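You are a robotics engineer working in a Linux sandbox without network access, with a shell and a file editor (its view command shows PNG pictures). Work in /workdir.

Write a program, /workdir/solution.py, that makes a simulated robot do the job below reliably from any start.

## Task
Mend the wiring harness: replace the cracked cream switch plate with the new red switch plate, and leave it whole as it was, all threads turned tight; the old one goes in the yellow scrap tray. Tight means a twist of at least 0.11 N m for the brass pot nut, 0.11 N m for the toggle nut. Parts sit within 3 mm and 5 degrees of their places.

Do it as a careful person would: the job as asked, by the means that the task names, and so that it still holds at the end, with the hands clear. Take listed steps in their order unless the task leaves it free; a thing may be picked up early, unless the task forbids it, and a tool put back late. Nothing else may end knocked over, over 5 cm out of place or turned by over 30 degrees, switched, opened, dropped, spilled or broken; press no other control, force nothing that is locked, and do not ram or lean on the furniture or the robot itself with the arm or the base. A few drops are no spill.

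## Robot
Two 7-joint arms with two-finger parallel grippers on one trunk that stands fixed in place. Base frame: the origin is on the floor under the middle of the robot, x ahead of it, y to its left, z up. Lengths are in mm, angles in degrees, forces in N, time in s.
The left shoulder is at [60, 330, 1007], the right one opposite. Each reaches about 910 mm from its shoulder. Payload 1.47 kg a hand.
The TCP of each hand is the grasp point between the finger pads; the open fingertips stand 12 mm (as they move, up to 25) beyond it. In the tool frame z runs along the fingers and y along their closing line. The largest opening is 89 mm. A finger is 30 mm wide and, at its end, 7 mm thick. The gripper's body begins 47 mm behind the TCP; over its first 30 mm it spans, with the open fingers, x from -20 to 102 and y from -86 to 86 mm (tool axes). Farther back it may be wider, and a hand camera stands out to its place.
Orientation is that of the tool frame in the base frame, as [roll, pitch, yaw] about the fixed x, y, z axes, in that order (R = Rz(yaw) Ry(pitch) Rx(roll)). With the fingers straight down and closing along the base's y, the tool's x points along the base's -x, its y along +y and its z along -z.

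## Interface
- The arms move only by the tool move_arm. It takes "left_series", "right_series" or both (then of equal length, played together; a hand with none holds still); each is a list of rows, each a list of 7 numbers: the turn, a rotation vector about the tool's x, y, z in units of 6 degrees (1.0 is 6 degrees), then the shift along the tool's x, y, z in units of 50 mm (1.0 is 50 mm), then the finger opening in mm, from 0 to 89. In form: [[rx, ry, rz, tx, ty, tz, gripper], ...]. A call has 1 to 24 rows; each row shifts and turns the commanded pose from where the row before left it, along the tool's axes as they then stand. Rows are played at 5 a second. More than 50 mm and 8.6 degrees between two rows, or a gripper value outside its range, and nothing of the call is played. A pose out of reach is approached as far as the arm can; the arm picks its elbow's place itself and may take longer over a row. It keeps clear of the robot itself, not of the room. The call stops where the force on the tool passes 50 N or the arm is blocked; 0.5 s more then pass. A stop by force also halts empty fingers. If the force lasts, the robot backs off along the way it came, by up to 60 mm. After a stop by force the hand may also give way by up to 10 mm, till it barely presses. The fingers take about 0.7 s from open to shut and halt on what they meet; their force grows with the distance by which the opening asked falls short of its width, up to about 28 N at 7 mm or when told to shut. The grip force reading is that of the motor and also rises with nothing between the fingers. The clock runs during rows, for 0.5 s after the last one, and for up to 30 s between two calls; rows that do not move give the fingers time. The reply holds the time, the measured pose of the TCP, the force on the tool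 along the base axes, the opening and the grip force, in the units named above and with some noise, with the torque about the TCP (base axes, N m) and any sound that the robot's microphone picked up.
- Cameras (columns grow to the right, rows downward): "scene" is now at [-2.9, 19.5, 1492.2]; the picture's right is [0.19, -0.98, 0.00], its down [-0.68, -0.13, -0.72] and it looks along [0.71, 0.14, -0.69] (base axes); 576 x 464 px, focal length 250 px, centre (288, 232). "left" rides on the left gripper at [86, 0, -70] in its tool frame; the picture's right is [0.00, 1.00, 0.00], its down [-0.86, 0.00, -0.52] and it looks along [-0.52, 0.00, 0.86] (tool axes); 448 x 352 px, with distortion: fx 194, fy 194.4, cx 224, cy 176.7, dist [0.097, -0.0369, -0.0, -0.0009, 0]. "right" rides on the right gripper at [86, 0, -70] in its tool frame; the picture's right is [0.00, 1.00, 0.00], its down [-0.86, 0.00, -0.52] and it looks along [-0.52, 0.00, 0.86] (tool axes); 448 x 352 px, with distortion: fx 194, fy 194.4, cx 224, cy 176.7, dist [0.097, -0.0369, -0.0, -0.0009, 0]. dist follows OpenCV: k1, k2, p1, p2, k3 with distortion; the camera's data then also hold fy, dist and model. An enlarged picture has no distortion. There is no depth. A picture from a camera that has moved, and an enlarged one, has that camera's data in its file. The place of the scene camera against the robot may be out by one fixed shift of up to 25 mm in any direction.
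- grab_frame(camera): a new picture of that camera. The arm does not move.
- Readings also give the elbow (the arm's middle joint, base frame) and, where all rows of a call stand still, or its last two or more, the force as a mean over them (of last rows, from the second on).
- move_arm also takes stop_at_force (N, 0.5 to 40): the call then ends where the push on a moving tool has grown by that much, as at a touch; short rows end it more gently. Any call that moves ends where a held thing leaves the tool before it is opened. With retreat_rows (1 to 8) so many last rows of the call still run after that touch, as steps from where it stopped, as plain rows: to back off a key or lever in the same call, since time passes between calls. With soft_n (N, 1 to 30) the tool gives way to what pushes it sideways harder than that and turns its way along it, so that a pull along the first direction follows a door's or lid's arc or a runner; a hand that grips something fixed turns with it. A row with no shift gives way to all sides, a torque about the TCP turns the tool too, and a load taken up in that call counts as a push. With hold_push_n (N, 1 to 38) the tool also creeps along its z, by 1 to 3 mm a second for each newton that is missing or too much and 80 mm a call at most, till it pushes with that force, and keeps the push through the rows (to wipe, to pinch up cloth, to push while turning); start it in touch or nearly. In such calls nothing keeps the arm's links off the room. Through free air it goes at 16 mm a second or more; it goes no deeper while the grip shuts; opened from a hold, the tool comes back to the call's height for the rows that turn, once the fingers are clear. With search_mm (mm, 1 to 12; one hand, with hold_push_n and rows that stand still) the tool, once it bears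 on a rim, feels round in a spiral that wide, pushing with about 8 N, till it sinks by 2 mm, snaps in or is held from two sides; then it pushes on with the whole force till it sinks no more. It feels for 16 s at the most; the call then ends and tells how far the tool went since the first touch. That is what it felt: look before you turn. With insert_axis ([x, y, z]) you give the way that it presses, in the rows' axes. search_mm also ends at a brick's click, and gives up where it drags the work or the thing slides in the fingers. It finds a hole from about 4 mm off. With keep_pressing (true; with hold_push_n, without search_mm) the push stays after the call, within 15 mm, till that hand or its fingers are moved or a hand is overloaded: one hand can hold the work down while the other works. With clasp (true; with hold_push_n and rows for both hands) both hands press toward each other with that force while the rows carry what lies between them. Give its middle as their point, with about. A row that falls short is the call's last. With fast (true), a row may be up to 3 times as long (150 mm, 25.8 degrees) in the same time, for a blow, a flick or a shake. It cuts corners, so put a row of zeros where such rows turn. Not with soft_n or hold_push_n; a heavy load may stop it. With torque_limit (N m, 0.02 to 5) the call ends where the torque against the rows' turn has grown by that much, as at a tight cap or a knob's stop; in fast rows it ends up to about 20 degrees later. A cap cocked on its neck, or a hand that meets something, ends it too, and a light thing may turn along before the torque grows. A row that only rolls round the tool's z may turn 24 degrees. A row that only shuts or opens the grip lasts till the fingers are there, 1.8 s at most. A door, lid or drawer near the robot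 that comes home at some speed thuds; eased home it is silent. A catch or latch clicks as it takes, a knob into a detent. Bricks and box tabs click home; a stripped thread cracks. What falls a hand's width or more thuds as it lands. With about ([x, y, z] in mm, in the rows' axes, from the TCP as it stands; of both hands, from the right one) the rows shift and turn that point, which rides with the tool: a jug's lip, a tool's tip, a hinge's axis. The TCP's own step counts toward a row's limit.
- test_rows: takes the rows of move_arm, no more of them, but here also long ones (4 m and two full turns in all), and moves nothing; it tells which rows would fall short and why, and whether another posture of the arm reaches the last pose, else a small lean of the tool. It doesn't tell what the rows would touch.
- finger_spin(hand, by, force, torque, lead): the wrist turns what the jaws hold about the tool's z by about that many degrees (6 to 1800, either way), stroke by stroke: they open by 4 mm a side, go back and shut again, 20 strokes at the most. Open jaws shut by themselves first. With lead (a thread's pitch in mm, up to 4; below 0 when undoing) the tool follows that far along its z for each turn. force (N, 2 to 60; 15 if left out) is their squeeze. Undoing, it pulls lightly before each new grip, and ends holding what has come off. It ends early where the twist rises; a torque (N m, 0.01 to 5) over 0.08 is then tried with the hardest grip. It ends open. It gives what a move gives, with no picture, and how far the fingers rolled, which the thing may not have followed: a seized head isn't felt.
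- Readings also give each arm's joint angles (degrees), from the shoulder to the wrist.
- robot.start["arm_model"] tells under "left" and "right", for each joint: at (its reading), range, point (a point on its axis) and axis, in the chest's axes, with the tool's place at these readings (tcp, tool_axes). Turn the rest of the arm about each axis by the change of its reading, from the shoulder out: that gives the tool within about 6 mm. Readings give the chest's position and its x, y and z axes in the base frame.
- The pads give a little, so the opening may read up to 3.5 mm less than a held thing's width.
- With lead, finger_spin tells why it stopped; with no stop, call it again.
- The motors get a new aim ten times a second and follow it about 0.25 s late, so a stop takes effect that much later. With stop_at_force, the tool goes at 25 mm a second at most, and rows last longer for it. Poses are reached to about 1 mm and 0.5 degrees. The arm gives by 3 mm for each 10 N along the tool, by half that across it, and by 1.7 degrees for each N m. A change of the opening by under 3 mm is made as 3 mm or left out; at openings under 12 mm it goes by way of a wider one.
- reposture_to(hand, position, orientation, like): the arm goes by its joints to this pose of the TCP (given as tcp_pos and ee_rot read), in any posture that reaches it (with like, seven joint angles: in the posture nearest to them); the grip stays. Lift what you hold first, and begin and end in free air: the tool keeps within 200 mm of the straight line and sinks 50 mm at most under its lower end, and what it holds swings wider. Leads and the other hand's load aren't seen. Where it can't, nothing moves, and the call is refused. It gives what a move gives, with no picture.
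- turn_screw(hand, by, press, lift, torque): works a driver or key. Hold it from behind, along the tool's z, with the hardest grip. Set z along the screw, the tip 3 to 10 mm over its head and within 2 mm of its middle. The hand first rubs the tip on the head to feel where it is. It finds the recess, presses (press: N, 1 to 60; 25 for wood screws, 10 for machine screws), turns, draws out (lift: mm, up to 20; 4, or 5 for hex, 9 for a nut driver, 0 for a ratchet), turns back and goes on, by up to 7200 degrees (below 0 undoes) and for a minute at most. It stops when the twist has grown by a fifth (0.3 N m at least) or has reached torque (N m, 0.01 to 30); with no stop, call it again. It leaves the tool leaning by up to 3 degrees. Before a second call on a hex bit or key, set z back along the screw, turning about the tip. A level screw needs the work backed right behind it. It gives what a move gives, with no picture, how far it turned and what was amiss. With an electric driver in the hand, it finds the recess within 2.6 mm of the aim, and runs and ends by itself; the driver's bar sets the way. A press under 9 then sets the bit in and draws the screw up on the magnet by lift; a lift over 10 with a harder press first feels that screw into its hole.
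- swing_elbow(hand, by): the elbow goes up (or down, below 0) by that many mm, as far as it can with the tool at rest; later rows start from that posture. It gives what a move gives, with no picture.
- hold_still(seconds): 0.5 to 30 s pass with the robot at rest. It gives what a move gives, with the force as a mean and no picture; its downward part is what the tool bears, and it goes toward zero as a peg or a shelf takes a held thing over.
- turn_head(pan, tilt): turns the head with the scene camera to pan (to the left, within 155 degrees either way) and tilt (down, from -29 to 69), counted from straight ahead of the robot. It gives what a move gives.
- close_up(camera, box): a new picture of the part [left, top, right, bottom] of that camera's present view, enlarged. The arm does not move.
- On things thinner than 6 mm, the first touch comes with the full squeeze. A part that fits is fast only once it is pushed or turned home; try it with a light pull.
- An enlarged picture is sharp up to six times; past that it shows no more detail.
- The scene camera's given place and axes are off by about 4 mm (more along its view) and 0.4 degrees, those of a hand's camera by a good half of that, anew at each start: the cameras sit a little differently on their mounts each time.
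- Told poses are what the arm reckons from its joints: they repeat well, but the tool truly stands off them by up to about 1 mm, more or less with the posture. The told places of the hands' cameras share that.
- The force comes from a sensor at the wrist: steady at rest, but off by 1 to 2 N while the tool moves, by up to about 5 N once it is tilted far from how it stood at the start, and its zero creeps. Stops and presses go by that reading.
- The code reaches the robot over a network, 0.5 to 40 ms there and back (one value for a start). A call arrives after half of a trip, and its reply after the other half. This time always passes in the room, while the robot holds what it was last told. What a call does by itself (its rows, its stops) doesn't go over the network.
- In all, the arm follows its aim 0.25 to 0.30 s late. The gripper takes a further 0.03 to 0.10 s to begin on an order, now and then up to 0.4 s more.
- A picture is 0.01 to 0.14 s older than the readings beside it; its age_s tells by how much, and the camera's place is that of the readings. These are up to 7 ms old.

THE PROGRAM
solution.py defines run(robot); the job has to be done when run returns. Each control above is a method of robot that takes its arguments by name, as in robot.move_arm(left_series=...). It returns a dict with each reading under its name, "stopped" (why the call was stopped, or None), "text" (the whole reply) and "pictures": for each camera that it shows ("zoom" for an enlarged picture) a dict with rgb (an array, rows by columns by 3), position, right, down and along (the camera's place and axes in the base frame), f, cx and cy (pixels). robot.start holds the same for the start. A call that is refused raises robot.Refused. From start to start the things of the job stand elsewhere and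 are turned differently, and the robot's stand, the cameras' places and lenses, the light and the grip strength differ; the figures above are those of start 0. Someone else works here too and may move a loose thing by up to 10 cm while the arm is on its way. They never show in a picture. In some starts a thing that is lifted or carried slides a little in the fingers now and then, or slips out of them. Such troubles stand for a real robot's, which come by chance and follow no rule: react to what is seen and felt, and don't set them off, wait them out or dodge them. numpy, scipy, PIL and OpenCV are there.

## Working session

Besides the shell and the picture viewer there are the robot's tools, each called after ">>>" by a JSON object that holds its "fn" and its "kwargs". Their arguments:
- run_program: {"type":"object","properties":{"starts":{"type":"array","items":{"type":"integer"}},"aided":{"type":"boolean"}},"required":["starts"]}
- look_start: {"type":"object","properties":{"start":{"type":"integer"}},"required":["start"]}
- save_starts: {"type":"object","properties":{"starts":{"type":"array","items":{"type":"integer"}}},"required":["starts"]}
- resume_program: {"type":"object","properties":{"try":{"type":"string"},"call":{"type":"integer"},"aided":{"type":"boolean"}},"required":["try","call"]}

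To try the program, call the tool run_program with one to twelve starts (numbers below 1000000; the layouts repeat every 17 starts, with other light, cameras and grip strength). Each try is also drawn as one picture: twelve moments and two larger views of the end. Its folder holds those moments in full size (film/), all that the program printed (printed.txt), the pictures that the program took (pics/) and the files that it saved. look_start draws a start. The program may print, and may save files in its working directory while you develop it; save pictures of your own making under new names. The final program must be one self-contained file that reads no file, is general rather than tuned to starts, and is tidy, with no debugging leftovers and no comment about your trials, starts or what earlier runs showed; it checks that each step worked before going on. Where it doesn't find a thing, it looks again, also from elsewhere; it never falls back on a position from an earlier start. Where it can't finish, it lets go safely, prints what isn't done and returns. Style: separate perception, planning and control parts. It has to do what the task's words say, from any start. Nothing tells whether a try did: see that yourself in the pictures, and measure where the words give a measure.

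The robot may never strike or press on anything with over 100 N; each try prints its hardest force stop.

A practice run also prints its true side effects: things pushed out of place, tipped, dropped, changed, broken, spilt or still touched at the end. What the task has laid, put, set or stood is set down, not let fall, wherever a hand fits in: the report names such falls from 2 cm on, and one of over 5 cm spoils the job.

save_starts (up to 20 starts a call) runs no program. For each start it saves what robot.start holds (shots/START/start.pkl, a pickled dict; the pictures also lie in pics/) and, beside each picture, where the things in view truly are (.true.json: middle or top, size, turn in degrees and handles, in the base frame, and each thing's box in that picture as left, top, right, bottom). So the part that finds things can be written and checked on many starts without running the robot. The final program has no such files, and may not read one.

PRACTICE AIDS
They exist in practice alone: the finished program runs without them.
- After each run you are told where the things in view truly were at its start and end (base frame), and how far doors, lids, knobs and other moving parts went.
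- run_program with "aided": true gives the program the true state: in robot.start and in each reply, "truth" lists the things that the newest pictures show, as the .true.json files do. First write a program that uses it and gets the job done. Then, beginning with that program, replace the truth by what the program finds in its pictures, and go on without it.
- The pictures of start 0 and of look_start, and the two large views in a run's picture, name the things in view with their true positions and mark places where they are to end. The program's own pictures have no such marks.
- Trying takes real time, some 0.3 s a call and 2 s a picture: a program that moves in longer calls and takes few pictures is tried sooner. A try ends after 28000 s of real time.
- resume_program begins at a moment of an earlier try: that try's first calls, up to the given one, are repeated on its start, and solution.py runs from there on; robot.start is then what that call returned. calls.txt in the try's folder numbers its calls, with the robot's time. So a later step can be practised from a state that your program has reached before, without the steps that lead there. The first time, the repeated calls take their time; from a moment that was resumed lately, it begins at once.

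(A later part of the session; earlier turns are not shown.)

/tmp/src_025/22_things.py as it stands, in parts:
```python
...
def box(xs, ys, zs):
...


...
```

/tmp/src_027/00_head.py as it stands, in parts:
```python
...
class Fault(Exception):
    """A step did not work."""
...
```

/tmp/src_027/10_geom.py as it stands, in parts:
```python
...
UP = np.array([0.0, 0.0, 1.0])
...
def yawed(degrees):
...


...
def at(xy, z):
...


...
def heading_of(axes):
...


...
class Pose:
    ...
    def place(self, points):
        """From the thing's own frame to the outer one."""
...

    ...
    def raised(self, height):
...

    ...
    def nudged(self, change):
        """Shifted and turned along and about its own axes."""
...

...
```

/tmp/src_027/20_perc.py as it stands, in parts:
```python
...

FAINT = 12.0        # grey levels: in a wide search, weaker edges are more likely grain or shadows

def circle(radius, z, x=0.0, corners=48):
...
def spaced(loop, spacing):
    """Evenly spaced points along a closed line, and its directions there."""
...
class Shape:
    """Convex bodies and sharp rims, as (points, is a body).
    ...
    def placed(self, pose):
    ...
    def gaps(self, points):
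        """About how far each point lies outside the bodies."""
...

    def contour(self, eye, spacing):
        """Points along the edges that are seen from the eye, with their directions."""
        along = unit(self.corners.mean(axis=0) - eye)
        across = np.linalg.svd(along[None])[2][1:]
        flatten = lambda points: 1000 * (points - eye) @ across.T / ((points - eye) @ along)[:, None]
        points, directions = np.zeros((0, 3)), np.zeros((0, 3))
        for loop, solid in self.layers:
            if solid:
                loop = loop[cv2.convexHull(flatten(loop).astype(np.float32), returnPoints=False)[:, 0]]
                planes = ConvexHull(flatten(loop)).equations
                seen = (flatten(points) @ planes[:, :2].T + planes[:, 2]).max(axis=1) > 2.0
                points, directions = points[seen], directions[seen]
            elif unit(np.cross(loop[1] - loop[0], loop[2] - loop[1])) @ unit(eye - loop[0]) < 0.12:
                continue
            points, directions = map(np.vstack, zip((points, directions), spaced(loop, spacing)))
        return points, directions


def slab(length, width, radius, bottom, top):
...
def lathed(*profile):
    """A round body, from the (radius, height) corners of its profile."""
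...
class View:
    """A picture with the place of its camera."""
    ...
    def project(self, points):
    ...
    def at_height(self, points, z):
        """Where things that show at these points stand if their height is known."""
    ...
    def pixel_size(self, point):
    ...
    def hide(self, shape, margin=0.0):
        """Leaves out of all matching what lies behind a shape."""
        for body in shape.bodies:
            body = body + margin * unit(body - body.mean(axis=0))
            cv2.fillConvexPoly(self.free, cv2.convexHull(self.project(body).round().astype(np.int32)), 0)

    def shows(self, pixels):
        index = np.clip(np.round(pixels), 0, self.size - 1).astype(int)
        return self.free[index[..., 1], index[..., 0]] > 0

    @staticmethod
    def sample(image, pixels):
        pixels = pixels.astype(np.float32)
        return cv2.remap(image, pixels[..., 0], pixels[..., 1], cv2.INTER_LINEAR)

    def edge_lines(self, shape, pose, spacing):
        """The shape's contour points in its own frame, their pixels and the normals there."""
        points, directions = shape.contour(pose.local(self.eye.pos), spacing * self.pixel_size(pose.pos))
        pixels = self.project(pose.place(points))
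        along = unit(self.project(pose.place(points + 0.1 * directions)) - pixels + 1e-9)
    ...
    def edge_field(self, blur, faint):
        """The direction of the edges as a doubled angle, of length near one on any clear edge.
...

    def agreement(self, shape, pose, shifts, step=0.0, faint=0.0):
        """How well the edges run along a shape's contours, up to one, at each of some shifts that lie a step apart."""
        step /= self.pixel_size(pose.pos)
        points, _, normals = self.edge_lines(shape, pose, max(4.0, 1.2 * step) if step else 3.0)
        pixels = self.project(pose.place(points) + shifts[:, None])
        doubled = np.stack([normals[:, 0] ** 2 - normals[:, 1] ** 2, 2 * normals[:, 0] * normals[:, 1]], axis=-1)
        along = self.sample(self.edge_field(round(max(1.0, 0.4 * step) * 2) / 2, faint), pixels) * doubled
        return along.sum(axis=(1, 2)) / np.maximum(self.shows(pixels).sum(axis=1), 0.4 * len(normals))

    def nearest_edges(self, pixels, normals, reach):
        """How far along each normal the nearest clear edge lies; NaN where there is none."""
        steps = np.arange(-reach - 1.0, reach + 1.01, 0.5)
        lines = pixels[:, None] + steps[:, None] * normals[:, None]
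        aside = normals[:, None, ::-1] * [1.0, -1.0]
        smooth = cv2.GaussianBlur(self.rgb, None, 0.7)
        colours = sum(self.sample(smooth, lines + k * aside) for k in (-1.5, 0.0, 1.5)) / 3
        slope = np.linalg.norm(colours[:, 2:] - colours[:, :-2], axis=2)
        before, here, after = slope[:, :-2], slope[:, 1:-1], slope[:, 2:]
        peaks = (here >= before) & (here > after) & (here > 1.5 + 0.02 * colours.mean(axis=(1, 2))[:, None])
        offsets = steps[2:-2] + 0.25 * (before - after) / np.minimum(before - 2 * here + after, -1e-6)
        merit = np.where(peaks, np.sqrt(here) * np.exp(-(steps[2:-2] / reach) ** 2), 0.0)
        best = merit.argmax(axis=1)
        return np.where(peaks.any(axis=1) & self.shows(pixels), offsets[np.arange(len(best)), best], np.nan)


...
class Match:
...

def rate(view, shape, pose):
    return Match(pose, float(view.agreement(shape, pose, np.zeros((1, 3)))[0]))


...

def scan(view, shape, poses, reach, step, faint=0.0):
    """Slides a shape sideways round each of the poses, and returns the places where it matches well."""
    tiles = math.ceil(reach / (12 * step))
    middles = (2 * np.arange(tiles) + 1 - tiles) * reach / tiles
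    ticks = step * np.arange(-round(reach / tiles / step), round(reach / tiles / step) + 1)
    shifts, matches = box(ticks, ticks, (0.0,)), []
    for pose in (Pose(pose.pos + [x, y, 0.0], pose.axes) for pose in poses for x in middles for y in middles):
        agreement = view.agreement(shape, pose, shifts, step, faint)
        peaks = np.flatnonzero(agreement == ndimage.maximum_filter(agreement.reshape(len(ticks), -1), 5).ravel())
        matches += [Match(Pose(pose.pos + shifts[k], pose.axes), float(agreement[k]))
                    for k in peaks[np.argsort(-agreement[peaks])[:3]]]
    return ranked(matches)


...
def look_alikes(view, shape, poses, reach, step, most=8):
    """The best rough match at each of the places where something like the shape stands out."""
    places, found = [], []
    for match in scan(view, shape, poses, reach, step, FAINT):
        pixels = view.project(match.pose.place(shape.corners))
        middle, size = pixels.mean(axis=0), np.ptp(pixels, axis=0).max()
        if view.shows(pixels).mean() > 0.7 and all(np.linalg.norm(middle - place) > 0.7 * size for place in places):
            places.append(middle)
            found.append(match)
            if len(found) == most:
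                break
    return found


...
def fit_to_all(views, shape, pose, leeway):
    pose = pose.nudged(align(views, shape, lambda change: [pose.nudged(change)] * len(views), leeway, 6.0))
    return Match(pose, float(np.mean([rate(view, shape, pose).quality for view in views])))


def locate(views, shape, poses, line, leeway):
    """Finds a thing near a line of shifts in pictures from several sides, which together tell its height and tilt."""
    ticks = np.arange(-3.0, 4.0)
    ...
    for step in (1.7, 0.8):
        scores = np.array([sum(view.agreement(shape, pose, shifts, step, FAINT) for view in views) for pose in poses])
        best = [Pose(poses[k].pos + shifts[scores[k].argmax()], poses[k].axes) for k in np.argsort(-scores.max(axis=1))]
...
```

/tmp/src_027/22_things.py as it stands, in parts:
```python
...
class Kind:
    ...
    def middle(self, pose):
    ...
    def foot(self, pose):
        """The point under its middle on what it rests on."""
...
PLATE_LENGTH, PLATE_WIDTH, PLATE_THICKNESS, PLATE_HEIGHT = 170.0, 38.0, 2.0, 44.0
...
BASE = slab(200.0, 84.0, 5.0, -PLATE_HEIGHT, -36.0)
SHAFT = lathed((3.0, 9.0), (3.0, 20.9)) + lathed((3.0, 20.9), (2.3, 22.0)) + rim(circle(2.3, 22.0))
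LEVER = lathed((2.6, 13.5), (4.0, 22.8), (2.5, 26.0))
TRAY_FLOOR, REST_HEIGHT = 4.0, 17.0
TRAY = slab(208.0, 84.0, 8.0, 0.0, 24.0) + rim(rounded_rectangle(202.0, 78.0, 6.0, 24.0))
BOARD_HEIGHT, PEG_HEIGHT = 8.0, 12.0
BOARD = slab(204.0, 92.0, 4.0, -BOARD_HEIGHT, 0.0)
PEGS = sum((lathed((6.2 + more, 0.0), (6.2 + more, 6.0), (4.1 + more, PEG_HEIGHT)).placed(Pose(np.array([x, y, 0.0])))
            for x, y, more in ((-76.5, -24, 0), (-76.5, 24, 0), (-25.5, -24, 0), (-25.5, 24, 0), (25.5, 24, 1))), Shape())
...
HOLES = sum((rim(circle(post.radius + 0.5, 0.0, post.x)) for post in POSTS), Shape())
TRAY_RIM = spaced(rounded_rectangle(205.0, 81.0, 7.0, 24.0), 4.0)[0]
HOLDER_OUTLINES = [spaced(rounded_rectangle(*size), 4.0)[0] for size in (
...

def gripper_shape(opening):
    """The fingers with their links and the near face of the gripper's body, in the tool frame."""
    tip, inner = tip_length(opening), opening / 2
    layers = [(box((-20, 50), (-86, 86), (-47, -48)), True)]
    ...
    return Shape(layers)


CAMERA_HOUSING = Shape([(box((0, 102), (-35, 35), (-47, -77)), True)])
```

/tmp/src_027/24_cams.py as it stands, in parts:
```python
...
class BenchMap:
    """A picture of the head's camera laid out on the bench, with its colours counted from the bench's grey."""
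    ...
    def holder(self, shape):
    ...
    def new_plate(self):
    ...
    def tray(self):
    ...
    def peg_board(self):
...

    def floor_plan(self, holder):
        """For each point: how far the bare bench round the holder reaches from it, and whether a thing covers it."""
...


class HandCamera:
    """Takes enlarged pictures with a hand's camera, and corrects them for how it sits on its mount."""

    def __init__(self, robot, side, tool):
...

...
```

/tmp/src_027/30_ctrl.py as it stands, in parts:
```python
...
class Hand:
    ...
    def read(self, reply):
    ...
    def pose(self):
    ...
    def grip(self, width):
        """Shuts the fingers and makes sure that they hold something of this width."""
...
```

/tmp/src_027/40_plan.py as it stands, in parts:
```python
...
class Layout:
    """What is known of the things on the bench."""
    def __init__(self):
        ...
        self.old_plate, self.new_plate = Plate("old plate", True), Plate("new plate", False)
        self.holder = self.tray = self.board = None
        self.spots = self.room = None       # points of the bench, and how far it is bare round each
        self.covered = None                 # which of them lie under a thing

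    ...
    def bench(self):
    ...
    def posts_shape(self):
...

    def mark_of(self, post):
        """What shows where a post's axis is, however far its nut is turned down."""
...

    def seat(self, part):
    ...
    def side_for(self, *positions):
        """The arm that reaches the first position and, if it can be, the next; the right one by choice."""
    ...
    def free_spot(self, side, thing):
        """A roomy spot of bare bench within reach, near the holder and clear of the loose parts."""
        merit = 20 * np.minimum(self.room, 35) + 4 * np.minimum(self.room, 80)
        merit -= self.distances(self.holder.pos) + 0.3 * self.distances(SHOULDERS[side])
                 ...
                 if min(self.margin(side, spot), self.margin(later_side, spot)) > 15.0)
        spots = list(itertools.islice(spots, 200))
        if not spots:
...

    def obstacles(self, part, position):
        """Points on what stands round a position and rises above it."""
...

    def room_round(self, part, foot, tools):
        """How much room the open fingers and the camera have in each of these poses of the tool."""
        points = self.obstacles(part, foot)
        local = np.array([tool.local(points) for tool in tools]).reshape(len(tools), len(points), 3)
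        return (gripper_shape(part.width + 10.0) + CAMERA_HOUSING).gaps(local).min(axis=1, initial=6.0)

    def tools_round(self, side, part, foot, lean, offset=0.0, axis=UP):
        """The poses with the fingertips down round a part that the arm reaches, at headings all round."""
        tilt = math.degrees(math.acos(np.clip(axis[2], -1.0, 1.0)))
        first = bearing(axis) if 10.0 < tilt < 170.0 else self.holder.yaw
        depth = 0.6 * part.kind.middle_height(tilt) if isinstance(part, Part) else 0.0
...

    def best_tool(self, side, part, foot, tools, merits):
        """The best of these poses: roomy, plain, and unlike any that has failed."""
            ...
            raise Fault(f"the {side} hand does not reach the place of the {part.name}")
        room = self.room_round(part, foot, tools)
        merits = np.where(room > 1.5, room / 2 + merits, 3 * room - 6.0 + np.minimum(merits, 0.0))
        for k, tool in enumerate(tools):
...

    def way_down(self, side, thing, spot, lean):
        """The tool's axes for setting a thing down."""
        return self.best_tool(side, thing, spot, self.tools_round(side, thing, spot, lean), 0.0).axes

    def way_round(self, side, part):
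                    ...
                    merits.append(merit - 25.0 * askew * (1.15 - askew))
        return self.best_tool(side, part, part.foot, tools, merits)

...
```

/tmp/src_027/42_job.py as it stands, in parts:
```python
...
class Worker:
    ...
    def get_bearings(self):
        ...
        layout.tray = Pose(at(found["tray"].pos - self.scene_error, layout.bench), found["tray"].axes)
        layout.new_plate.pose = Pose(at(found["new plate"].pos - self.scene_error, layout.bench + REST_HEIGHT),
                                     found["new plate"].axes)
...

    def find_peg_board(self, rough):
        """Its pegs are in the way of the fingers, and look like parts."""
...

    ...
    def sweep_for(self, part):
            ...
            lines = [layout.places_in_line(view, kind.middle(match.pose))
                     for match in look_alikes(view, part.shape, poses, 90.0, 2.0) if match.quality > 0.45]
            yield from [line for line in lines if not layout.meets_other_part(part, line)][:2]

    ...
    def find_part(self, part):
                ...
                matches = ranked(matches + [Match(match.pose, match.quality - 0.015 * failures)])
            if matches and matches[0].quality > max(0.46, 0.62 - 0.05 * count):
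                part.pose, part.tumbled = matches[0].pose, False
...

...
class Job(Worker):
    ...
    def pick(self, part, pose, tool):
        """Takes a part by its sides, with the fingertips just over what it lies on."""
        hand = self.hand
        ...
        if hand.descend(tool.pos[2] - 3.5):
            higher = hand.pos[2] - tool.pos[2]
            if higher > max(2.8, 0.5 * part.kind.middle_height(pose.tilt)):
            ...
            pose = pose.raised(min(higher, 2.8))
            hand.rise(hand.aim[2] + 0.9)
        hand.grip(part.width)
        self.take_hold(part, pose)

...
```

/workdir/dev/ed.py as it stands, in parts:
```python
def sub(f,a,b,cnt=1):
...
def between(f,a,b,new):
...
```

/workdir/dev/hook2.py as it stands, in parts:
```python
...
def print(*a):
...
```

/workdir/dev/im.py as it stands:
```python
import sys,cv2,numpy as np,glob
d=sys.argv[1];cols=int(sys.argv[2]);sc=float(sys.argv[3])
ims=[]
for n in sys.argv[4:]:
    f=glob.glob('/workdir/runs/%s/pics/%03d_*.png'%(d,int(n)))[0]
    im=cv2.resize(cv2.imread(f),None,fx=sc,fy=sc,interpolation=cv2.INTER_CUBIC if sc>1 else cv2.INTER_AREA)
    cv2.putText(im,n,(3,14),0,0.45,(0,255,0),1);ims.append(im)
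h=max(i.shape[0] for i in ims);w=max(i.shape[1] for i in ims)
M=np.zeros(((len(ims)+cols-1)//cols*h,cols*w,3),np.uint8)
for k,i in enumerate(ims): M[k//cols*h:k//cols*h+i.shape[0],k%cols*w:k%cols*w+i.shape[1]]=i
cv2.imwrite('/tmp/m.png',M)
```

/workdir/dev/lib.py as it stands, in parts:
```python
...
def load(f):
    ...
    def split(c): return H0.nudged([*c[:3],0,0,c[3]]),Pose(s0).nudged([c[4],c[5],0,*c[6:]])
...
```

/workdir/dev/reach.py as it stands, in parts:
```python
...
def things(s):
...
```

```bash
cd /workdir; export OMP_NUM_THREADS=1; cat dev/ed.py; python3 - <<'E'
exec(open('dev/ed.py').read())
f='src/20_perc.py'
s=open(f).read()
a=s.index('    def agreement(');b=s.index('    def nearest_edges')
s=s[:a]+'''    def agreement(self, shape, pose, shifts, step=0.0, wary=False):
        """How well the edges run along a shape's contours, up to one, at each of some shifts that lie a step apart.

        A wary match, for a thing that may lie anywhere and anyhow, gives little for faint or straight edges.
        """
        step /= self.pixel_size(pose.pos)
        points, _, normals = self.edge_lines(shape, pose, max(4.0, 1.2 * step) if step else 3.0)
        pixels = self.project(pose.place(points) + shifts[:, None])
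        doubled = np.stack([normals[:, 0] ** 2 - normals[:, 1] ** 2, 2 * normals[:, 0] * normals[:, 1]], axis=-1)
        straight = wary * doubled.mean(axis=0)
        weights = 1.0 - doubled @ straight
        edges = self.edge_field(round(max(1.0, 0.4 * step) * 2) / 2, wary * FAINT)
        along = (self.sample(edges, pixels) * doubled).sum(axis=2) @ weights
        return along / np.maximum(self.shows(pixels) @ weights, 0.4 * weights.sum()) - 0.15 * straight @ straight

'''+s[b:]
for x,y in [('FAINT = 12.0        # grey levels: in a wide search, weaker edges are more likely grain or shadows','FAINT = 6.0         # grey levels: weaker edges are more likely grain or shadows'),
('''def rate(view, shape, pose):
    return Match(pose, float(view.agreement(shape, pose, np.zeros((1, 3)))[0]))''','''def rate(view, shape, pose, wary=False):
    return Match(pose, float(view.agreement(shape, pose, np.zeros((1, 3)), wary=wary)[0]))'''),
('reach, step, faint=0.0):','reach, step, wary=False):'),('shifts, step, faint)','shifts, step, wary)'),
('reach, step, FAINT)','reach, step, wary=True)'),('shifts, step, FAINT)','shifts, step, True)'),
('rate(view, shape, pose).quality for view in views','rate(view, shape, pose, wary=True).quality for view in views')]:
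    assert s.count(x)==1,x; s=s.replace(x,y)
open(f,'w').write(s)
E
python3 dev/loc.py 026 027 | cut -c1-420
```

```text
def sub(f,a,b,cnt=1):
    f='/workdir/src/'+f.replace('src/','');s=open(f).read()
    assert s.count(a)>=1,(f,a[:60])
    open(f,'w').write(s.replace(a,b,cnt))
def between(f,a,b,new):
    f='/workdir/src/'+f.replace('src/','');s=open(f).read();i=s.index(a);j=s.index(b,i) if b else len(s)
    open(f,'w').write(s[:i]+new+s[j:])
knob true 0.48/89 0.50/89 0.51/89 0.51/89 0.53/90 0.54/90 0.57/90 0.58/90 0.59/90 0.61/89 0.61/90 0.64/0 0.65/90 0.65/90 0.67/90 0.67/90 0.68/86 0.68/89 0.69/89 0.69/90 0.69/90 0.69/179 0.71/179 0.71/89 0.71/89 0.72/90 0.72/89 0.73/86 0.74/89 0.74/90 0.75/89 0.75/89 0.76/90 0.76/90 0.76/89 0.78/89 0.79/90 0.81/178 0.84/178 0.85/179 0.88/0 0.89/0 0.90/0 0.90/0 0.91/0 0.91/0
knob false 0.56/96 0.45/91 0.42/138 0.41/44 0.39/139 0.39/122 0.38/127 0.38/126 0.38/132 0.38/99 0.38/125 0.38/44 0.37/131 0.37/123 0.37/143 0.37/132 0.36/46 0.36/92 0.36/88 0.35/93 0.35/45 0.35/126 0.35/44 0.35/46 0.35/92 0.35/38 0.34/91 0.33/131 0.33/128 0.32/129 0.30/36 0.30/93 0.29/145 0.29/88 0.28/85 0.28/132 0.28/45 0.26/82 0.26/92 0.26/116 0.26/86 0.26/128 0.26/91 0.26/98 0.26/131 0.26/92 0.25/149 0.25/133 0.2
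nut true 0.75/89 0.84/5 0.90/3 0.91/1 0.92/4 0.93/1 0.93/3 0.94/0 0.94/1 0.94/1
nut false 0.33/30 0.33/60 0.31/29 0.29/34 0.26/23 0.25/60 0.24/56 0.23/58 0.16/64 0.15/51 0.15/86 0.15/87 0.15/81 0.14/50 0.14/81 0.14/73 0.13/74 0.13/80 0.13/80 0.12/71 0.12/53 0.12/80 0.11/53
washer true 0.68/1 0.71/0 0.75/0 0.76/31 0.76/30 0.76/31 0.76/34 0.77/31 0.77/0 0.77/34 0.78/0 0.79/34 0.80/34 0.83/0
washer false 0.31/30 0.30/24 0.29/26 0.29/26 0.28/30 0.28/55 0.27/37 0.27/31 0.27/34 0.26/88 0.25/87 0.25/90 0.25/85 0.24/63 0.24/87 0.24/88 0.24/88 0.24/85 0.24/84 0.23/87 0.22/89 0.22/27 0.21/84 0.21/53 0.20/28 0.20/61 0.19/65 0.19/61 0.18/55 0.18/27 0.18/56 0.18/53 0.16/27 0.15/24 0.15/60 0.15/70 0.15/31 0.14/85 0.13/80 0.12/43 0.12/25 0.12/35 0.10/68 0.08/83 0.07/77 0.05/79
BAD 6/0:053 q0.49 err2.4 tilt45/90 knob
BAD 6/2:393 q0.39 err2.3 tilt45/90 knob
251 cases; 2.0s
```

```bash
cd /workdir; python3 - <<'E'
import glob,json,numpy as np
seen=set()
for f in sorted(glob.glob('shots/*/pics/*scene.true.json')+glob.glob('shots/*/*scene.true.json')):
    T=json.load(open(f));T=T if isinstance(T,list) else T.get('things',T)
    g=lambda n:[t for t in T if n in t['name']]
    r,p,h=g('rest'),g('new red'),g('holder')
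    if r and p:
        r,p=r[0],p[0];c=lambda t:np.array(t.get('centre',t.get('middle')))
        a=np.radians(p['yaw']);d=c(r)-c(p)
        print(f.split('/')[1],r['size'],r['yaw'],p['yaw'],np.round([d[0]*np.cos(a)+d[1]*np.sin(a),-d[0]*np.sin(a)+d[1]*np.cos(a)],1),(c(p)-c(h[0]))[:2] if h else None)
E
python3 dev/im.py 028_start26 3 1 419 425 17 389 23 406
```

```text
1 [190.0, 96.0, 15.0] -85.0 -85.0 [ 0.3 26.1] [113.  -4.]
12 [190.0, 96.0, 15.0] -77.0 -77.0 [ 0.8 25.5] [112.  -7.]
13 [190.0, 96.0, 15.0] -80.0 -80.0 [-0.6 25.5] [114.  -9.]
15 [190.0, 96.0, 15.0] -93.0 -93.0 [ 0.6 26.1] [121.  11.]
16 [190.0, 96.0, 15.0] -90.0 -90.0 [ 0. 26.] [94. -5.]
2 [190.0, 96.0, 15.0] -97.0 -97.0 [-0.2 26.2] [108.   3.]
4 [190.0, 96.0, 15.0] -78.0 -78.0 [-0.5 26.7] [100. -15.]
7 [190.0, 96.0, 15.0] -92.0 -92.0 [ 0.1 26. ] [94.  2.]
8 [190.0, 96.0, 15.0] -101.0 -101.0 [-0.1 26.5] [101.  -3.]
```

View /tmp/m.png

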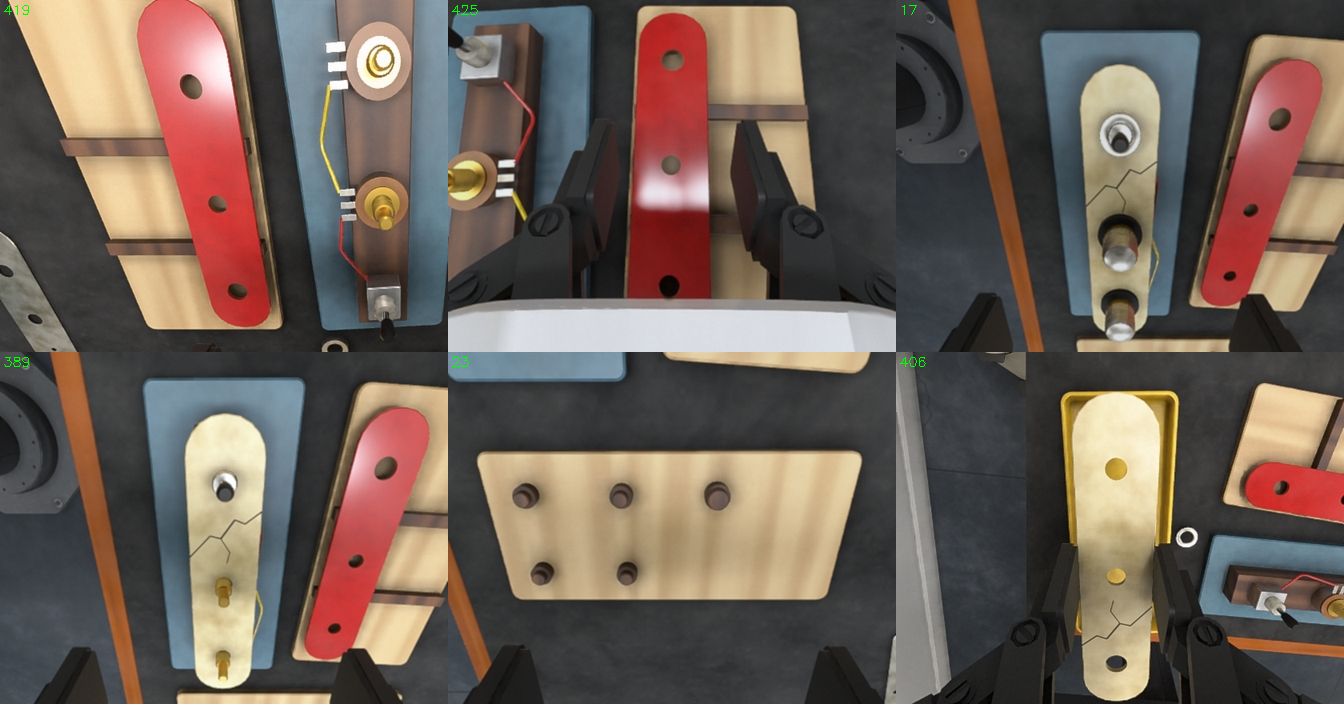

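```bash
cd /workdir; python3 - <<'E'
exec(open('dev/ed.py').read())
sub('20_perc.py','''    def contour(self, eye, spacing):''','''    def roofs(self):
        """Points round and over each body, at the height of its top."""
        points = []
        for body in self.bodies:
            hull = ConvexHull(body[:, :2])
            grid = box(*(np.arange(low, high, 5.0) for low, high in zip(hull.min_bound, hull.max_bound)), (1.0,))
            inside = grid[(grid @ hull.equations.T).max(axis=1) < 0]
            points.append(np.vstack([spaced(body[hull.vertices], 3.0)[0], inside]) * [1, 1, 0] + body[:, 2].max() * UP)
        return np.vstack(points)

    def contour(self, eye, spacing):''')
sub('22_things.py','''SHAFT = lathed(''','''HARNESS = slab(150.0, 30.0, 1.0, -36.0, -PLATE_THICKNESS)
SHAFT = lathed(''')
sub('22_things.py','''BOARD_HEIGHT, PEG_HEIGHT''','''TRAY_WALLS = Shape([(box(*sides, (0.0, 24.0)), True) for sign in (-1, 1) for sides in (
    ((-104, 104), (39 * sign, 42 * sign)), ((101 * sign, 104 * sign), (-42, 42)))])
REST = slab(190.0, 96.0, 4.0, 0.0, 7.0) + Shape([(box((x - 4, x + 4), (-48, 48), (7, 15)), True) for x in (-28, 28)])
REST_OFFSET = 26.0      # of its middle from that of the new plate, away from the holder
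BOARD_HEIGHT, PEG_HEIGHT''')
between('22_things.py','TRAY_RIM = spaced','\n\ndef gripper_shape','')
between('24_cams.py','    def floor_plan','\n\nclass HandCamera','''    def floor_plan(self, holder, known):
        """For each point: how far the bare bench round the holder reaches, and whether an unknown thing covers it."""
        plain = self.seen & (np.hypot(self.red, self.blue) < 0.15) & (np.abs(self.light) < 0.45)
        areas, _ = ndimage.label(ndimage.binary_opening(plain))
        near = np.abs(holder.local(self.points)[..., :2] / [115.0, 57.0]).max(axis=2) < 1
        bare = np.isin(areas, areas[near & (areas > 0)])
        room = self.CELL * ndimage.distance_transform_edt(np.pad(bare, 1))[1:-1, 1:-1]
        behind_front_edge = np.maximum.accumulate(bare, axis=0)
        self.view.hide(known)
        unknown = ndimage.binary_erosion(self.view.shows(self.view.project(self.points)), iterations=4)
        return room.ravel(), (behind_front_edge & unknown & ~bare).ravel()
''')
sub('40_plan.py','''        self.holder = self.tray = self.board = None''','''        self.holder = self.tray = self.rest = self.board = None''')
sub('40_plan.py','''# which of them lie under a thing''','''# which of them lie under an unknown thing''')
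sub('40_plan.py','''    def mark_of(self, post):''','''    def things(self, but=None):
        """The shape of all known things as they stand."""
        shape = (self.holder_outline + HARNESS + self.posts_shape()).placed(self.holder)
        shape += TRAY_WALLS.placed(self.tray) + REST.placed(self.rest)
        if self.board:
            shape += (BOARD + PEGS).placed(self.board)
        for thing in self.parts + [self.old_plate, self.new_plate]:
            if thing is not but and not thing.fitted:
                shape += thing.shape.placed(thing.pose)
        return shape

    def mark_of(self, post):''')
between('40_plan.py','    def obstacles(','    def tools_round','''    def room_round(self, part, foot, tools):
        """How much room the closing fingers and the camera have in each pose, among what rises above a foot."""
        points = np.vstack([self.things(but=part).roofs(), self.spots[self.covered] * [1, 1, 0] + (self.bench + 5) * UP])
        away, rise = np.linalg.norm((points - foot)[:, :2], axis=1), points[:, 2] - foot[2]
        points = points[(rise > 2.0) & (away < np.minimum(50.0 + rise, 120.0))]
        local = np.array([tool.local(points) for tool in tools]).reshape(len(tools), len(points), 3)
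        gripper = gripper_shape(part.width + 10.0) + gripper_shape(part.width) + CAMERA_HOUSING
        return gripper.gaps(local).min(axis=1, initial=6.0)

''')
sub('40_plan.py','''    def best_tool(self, side, part, foot, tools, merits):''','''    @staticmethod
    def best_tool(side, part, tools, room, merits):''')
sub('40_plan.py','''        room = self.room_round(part, foot, tools)
        merits = np.where''','''        merits = np.where''')
sub('40_plan.py','''        return self.best_tool(side, thing, spot, self.tools_round(side, thing, spot, lean), 0.0).axes''','''        tools = self.tools_round(side, thing, spot, lean)
        return self.best_tool(side, thing, tools, self.room_round(thing, spot, tools), 0.0).axes''')
sub('40_plan.py','''        return self.best_tool(side, part, part.foot, tools, merits)''','''        on_low_edge = np.minimum(self.room_round(part, part.kind.middle(part.pose) - 1.2 * UP, tools), 1.0)
        return self.best_tool(side, part, tools, np.maximum(self.room_round(part, part.foot, tools), on_low_edge), merits)''')
between('42_job.py','''        layout.new_plate.pose = Pose(at(found["new plate"]''','    def find_peg_board','''        plate = Pose(at(found["new plate"].pos - self.scene_error, layout.bench + REST_HEIGHT), found["new plate"].axes)
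        behind = -np.sign(plate.local(layout.holder.pos)[1])
        layout.new_plate.pose, layout.rest = plate, plate.nudged([0, REST_OFFSET * behind, -REST_HEIGHT, 0, 0, 0])
        board = bench.peg_board()
        if board:
            self.find_peg_board(Pose(at(board.pos - self.scene_error, layout.bench + BOARD_HEIGHT), board.axes))
        seen_height = layout.bench + self.scene_error[2]
        layout.spots = bench.view.at_height(bench.points.reshape(-1, 3), seen_height) - self.scene_error
        known = (layout.things() + TRAY.placed(layout.tray)).placed(Pose(self.scene_error))
        layout.room, layout.covered = bench.floor_plan(found["holder"], known)

''')
between('42_job.py','''            higher = hand.pos[2] - tool.pos[2]''','''            hand.rise(hand.aim[2] + 0.9)
        hand.grip(part.width)''','''            if (part.kind.middle(pose) - hand.tip) @ hand.axes[:, 2] > 0.8:
                raise Fault(f"the fingers do not get down round the {part.name}")
            if hand.pos[2] - tool.pos[2] < 2.8:
                pose = pose.raised(hand.pos[2] - tool.pos[2])
''')
sub('42_job.py','"""Takes a part by its sides, with the fingertips just over what it lies on."""','"""Takes a part by its sides, with the fingertips just over what it lies on or leans against."""')
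sub('42_job.py','match.quality > 0.45]','match.quality > 0.38]')
sub('42_job.py','line)][:2]','line)][:3]')
sub('42_job.py','max(0.46, 0.62 - 0.05 * count)','max(0.43, 0.58 - 0.04 * count)')
E
dev/build.sh; grep -n "PEGS\|TRAY_RIM\|HOLDER_OUTL\|obstacles" src/*.py | cut -c1-150; cat dev/f.sh dev/s.sh; ls dev
```

```text
src/22_things.py:80:PEGS = sum((lathed((6.2 + more, 0.0), (6.2 + more, 6.0), (4.1 + more, PEG_HEIGHT)).placed(Pose(np.array([x, y, 0.0])))
src/40_plan.py:88:        return PEGS.placed(self.board) if self.board else Shape()
src/40_plan.py:101:            shape += (BOARD + PEGS).placed(self.board)
src/42_job.py:132:        match = find_oblong(self.look(surroundings(BOARD, rough, 12.0)), BOARD, PEGS, [rough], 12.0, [3, 3, 0, 0, 0, 2])
#!/bin/bash
# f.sh run start from to
cut -c1-200 /workdir/runs/$1_start$2/log.txt | awk -v a=$3 -v b=$4 '/^[0-9]+ /{n=$1} n>=a&&n<=b' | sed 's/ {.stop_at_force.: / sf/; s/ j7 [-0-9.]*//; s/ Tz [-0-9.]*//'
#!/bin/bash
# s.sh run start : short story of a try
grep -E "DROP|LOC|ALIKE|PRINT|TRUTH.*(${3:-kno})|Error" /workdir/runs/$1_start$2/log.txt | sed -E "s/^ +//; /TRUTH/{s/TRUTH//; s/ [a-z]{6}\[[0-9,-]*\]\/-?[0-9]+\/0//g}" | grep -v '^$' | uniq | cut -c1-${4:-170}
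base.py
build.sh
e1.py
e10.py
e11.py
e12.py
e13.py
e14.py
e15.py
e2.py
e3.py
e4.py
e5.py
e6.py
e7.py
e8.py
e9.py
ed.py
f.sh
hook.py
hook2.py
im.py
inj.py
lib.py
loc.py
mock.py
mont.py
old_30_ctrl.py
pm.py
reach.py
s.sh
t1.py
tw.py
vm.py
wide.py
```

```bash
cd /workdir; cat > dev/lay.py <<'E'
import pickle,glob,sys,json,time,re,os
for _f in sorted(glob.glob('/workdir/src/*.py')): exec(open(_f).read())
np.set_printoptions(precision=1,suppress=True,linewidth=200)
HS={0:(590,-10),3:(590,-10),1:(440,-10),2:(540,-110),5:(540,-110),8:(540,-110),4:(490,-60),6:(640,-60),7:(490,-110),16:(490,-110),9:(640,-10),10:(540,-60),11:(590,-60),12:(540,-10),13:(440,-110),14:(590,-160),15:(490,40)}
def layout_of(d):
    f=sorted(glob.glob(d+'/pics/*_zoom.json'))[0];p=json.load(open(f));p['rgb']=cv2.imread(f[:-4]+'png')[...,::-1]
    bench=BenchMap(View(p));L=Layout();H=HS[int(d.split('start')[1])%17]
    found={"holder": bench.holder(L.holder_outline), "tray": bench.tray(), "new plate": bench.new_plate()}
    L.holder=Pose(at(H,944.),yawed(90));err=found['holder'].pos-L.holder.pos
    L.tray=Pose(at(found["tray"].pos-err,900),found["tray"].axes)
    plate=Pose(at(found["new plate"].pos-err,917),found["new plate"].axes)
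    behind=-np.sign(plate.local(L.holder.pos)[1])
    L.new_plate.pose,L.rest=plate,plate.nudged([0,REST_OFFSET*behind,-REST_HEIGHT,0,0,0])
    L.board=Pose(np.array([H[0]+62,H[1]-178,908.]))
    L.spots=bench.view.at_height(bench.points.reshape(-1,3),900+err[2])-err
    L.room,L.covered=bench.floor_plan(found['holder'],(L.things()+TRAY.placed(L.tray)).placed(Pose(err)))
    return L
def plan(L,marks=[],s=1.0):
    im=np.zeros((int(330*s),int(750*s),3),np.uint8);H=L.holder.pos
    P=lambda p:(int((H[1]+270-p[1])*s),int((H[0]+220-p[0])*s))
    for p,r,c in zip(L.spots,L.room,L.covered):
        q=P(p);cv2.rectangle(im,q,(q[0]+3,q[1]+3),(0,0,160) if c else (int(min(r*3+30,130)),)*3 if r>0 else (0,0,0),-1)
    for p in L.things().roofs(): cv2.circle(im,P(p),0,(255,255-int(min(255,(p[2]-900)*4)),0),-1)
    for k,p in enumerate(marks): cv2.circle(im,P(p),10,(0,255,255),1);cv2.putText(im,str(k),(P(p)[0]-4,P(p)[1]+4),0,0.4,(0,255,255),1)
    return im
if __name__=='__main__':
  ims=[]
  for d in sys.argv[1:]:
    L=layout_of('/workdir/runs/'+d);marks=[];t=time.time()
    for part in L.parts:
        side=L.side_for(L.seat(part));spot=L.free_spot(side,part);ax=L.way_down(side,part,spot,0)
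        tools=L.tools_round(side,part,spot,0.)
        print(side[0],spot[:2],'h%.0f room%.1f'%(heading_of(ax),L.room_round(part,spot,tools).max()),end=' | ')
        part.fitted=False;part.pose=Pose(spot);marks.append(spot)
    print('%.1fs'%(time.time()-t));ims.append(plan(L,marks))
  cv2.imwrite('/tmp/m.png',np.vstack([np.hstack(ims[k:k+2]) for k in range(0,len(ims),2)]))
E
OMP_NUM_THREADS=1 python3 dev/lay.py 028_start25 028_start26 028_start27 028_start28 027_start0 027_start6
```

```text
r [ 547.  -423.4] h-90 room6.0 | r [ 598.  -423.4] h-90 room6.0 | r [ 648.9 -423.4] h-90 room6.0 | r [ 571.  -465.4] h-90 room6.0 | r [ 621.9 -468.4] h-90 room6.0 | r [ 544.  -513.4] h-90 room6.0 | r [ 508.  -384.4] h-90 room6.0 | 0.5s
r [ 647.6 -323.7] h-90 room6.0 | r [ 698.9 -323.7] h-90 room6.0 | r [ 650.6 -372. ] h-90 room6.0 | r [ 701.9 -372. ] h-90 room6.0 | l [680.8 110.9] h90 room2.0 | r [ 608.3 -284.5] h-90 room6.0 | r [ 647.6 -426.3] h-90 room6.0 | 1.4s
r [ 543.8 -381.6] h-90 room6.0 | r [ 595.2 -381.6] h-90 room6.0 | r [501.5  77.7] h-90 room6.0 | r [ 643.5 -381.6] h-90 room6.0 | r [ 543.8 -432.9] h-90 room6.0 | r [ 598.2 -436. ] h-90 room6.0 | r [ 697.9 -384.6] h-90 room6.0 | 0.4s
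r [ 594.5 -382. ] h-90 room6.0 | r [ 645.9 -382. ] h-90 room6.0 | r [ 694.3 -382. ] h-90 room6.0 | r [ 594.5 -430.4] h-90 room6.0 | r [ 645.9 -433.4] h-90 room6.0 | r [546.1  74.7] h-120 room6.0 | r [ 558.2 -342.7] h-90 room6.0 | 0.6s
r [ 600.9 -323.9] h-90 room6.0 | r [ 652.1 -323.9] h-90 room6.0 | r [ 703.3 -323.9] h-90 room6.0 | r [ 606.9 -372.1] h-90 room6.0 | r [ 658.1 -375.1] h-90 room6.0 | r [ 561.8 -284.8] h-90 room6.0 | r [ 603.9 -426.3] h-90 room6.0 | 0.6s
r [ 651.5 -381.6] h-90 room6.0 | r [ 703.  -378.6] h-90 room6.0 | r [ 651.5 -430.1] h-90 room6.0 | r [ 700.  -427.1] h-90 room6.0 | r [ 615.1 -345.3] h-90 room6.0 | r [ 678.8 -475.6] h-90 room6.0 | r [ 651.5 -521. ] h-90 room6.0 | 0.6s
```

View /tmp/m.png

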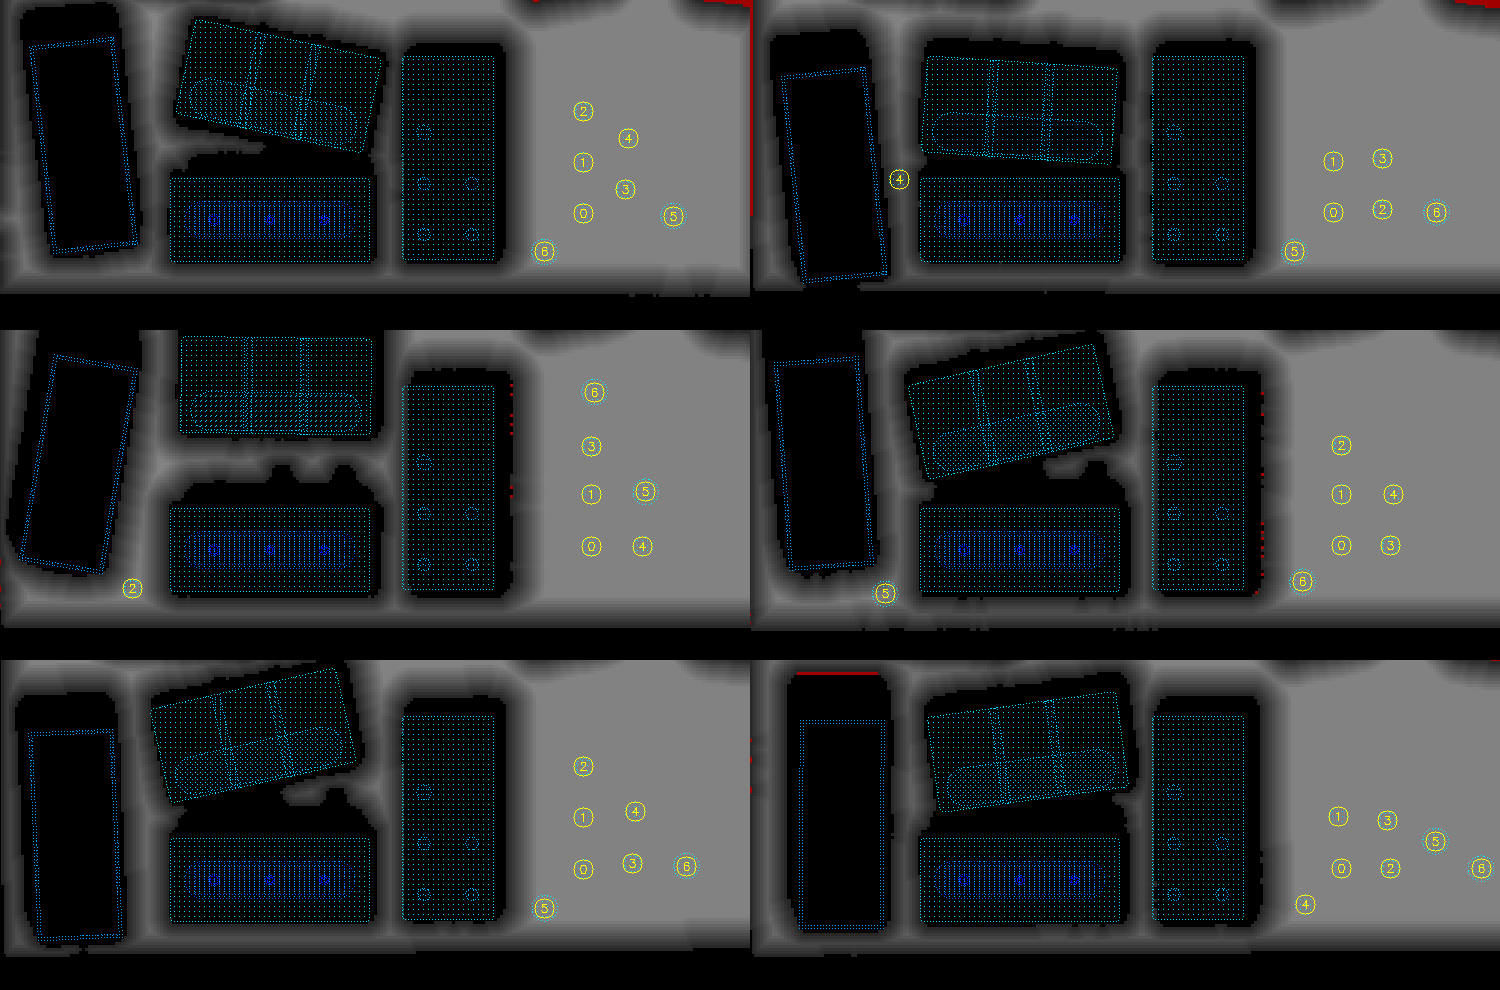

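```bash
cd /workdir; python3 - <<'E'
exec(open('dev/ed.py').read())
sub('40_plan.py','4 * np.minimum(self.room, 80)','6 * np.minimum(self.room, 80)')
between('40_plan.py','        spots = list(itertools.islice(spots, 200))','    def room_round','''        best, most_room = None, -np.inf
        for spot in itertools.islice(spots, 0, 600, 4):
            room = self.room_round(thing, spot, self.tools_round(side, thing, spot, 0.0)).max(initial=-20.0)
            if room > most_room:
                best, most_room = spot, room
            if room > 4.5:
                break
        if best is None:
            raise Fault(f"there is no room for the {thing.name}")
        return best

''')
E
OMP_NUM_THREADS=1 python3 dev/lay.py 028_start26 028_start28 | cut -c1-330; dev/build.sh
```

```text
r [ 647.6 -323.7] h-90 room6.0 | r [ 698.9 -323.7] h-90 room6.0 | r [ 650.6 -372. ] h-90 room6.0 | r [ 701.9 -372. ] h-90 room6.0 | l [581.2 110.9] h60 room2.8 | r [ 647.6 -426.3] h-90 room6.0 | r [ 701.9 -426.3] h-90 room6.0 | 3.1s
r [ 594.5 -382. ] h-90 room6.0 | r [ 645.9 -382. ] h-90 room6.0 | r [ 694.3 -382. ] h-90 room6.0 | r [ 594.5 -430.4] h-90 room6.0 | r [ 645.9 -433.4] h-90 room6.0 | r [ 700.4 -436.4] h-90 room6.0 | r [ 594.5 -484.8] h-90 room6.0 | 0.5s
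```

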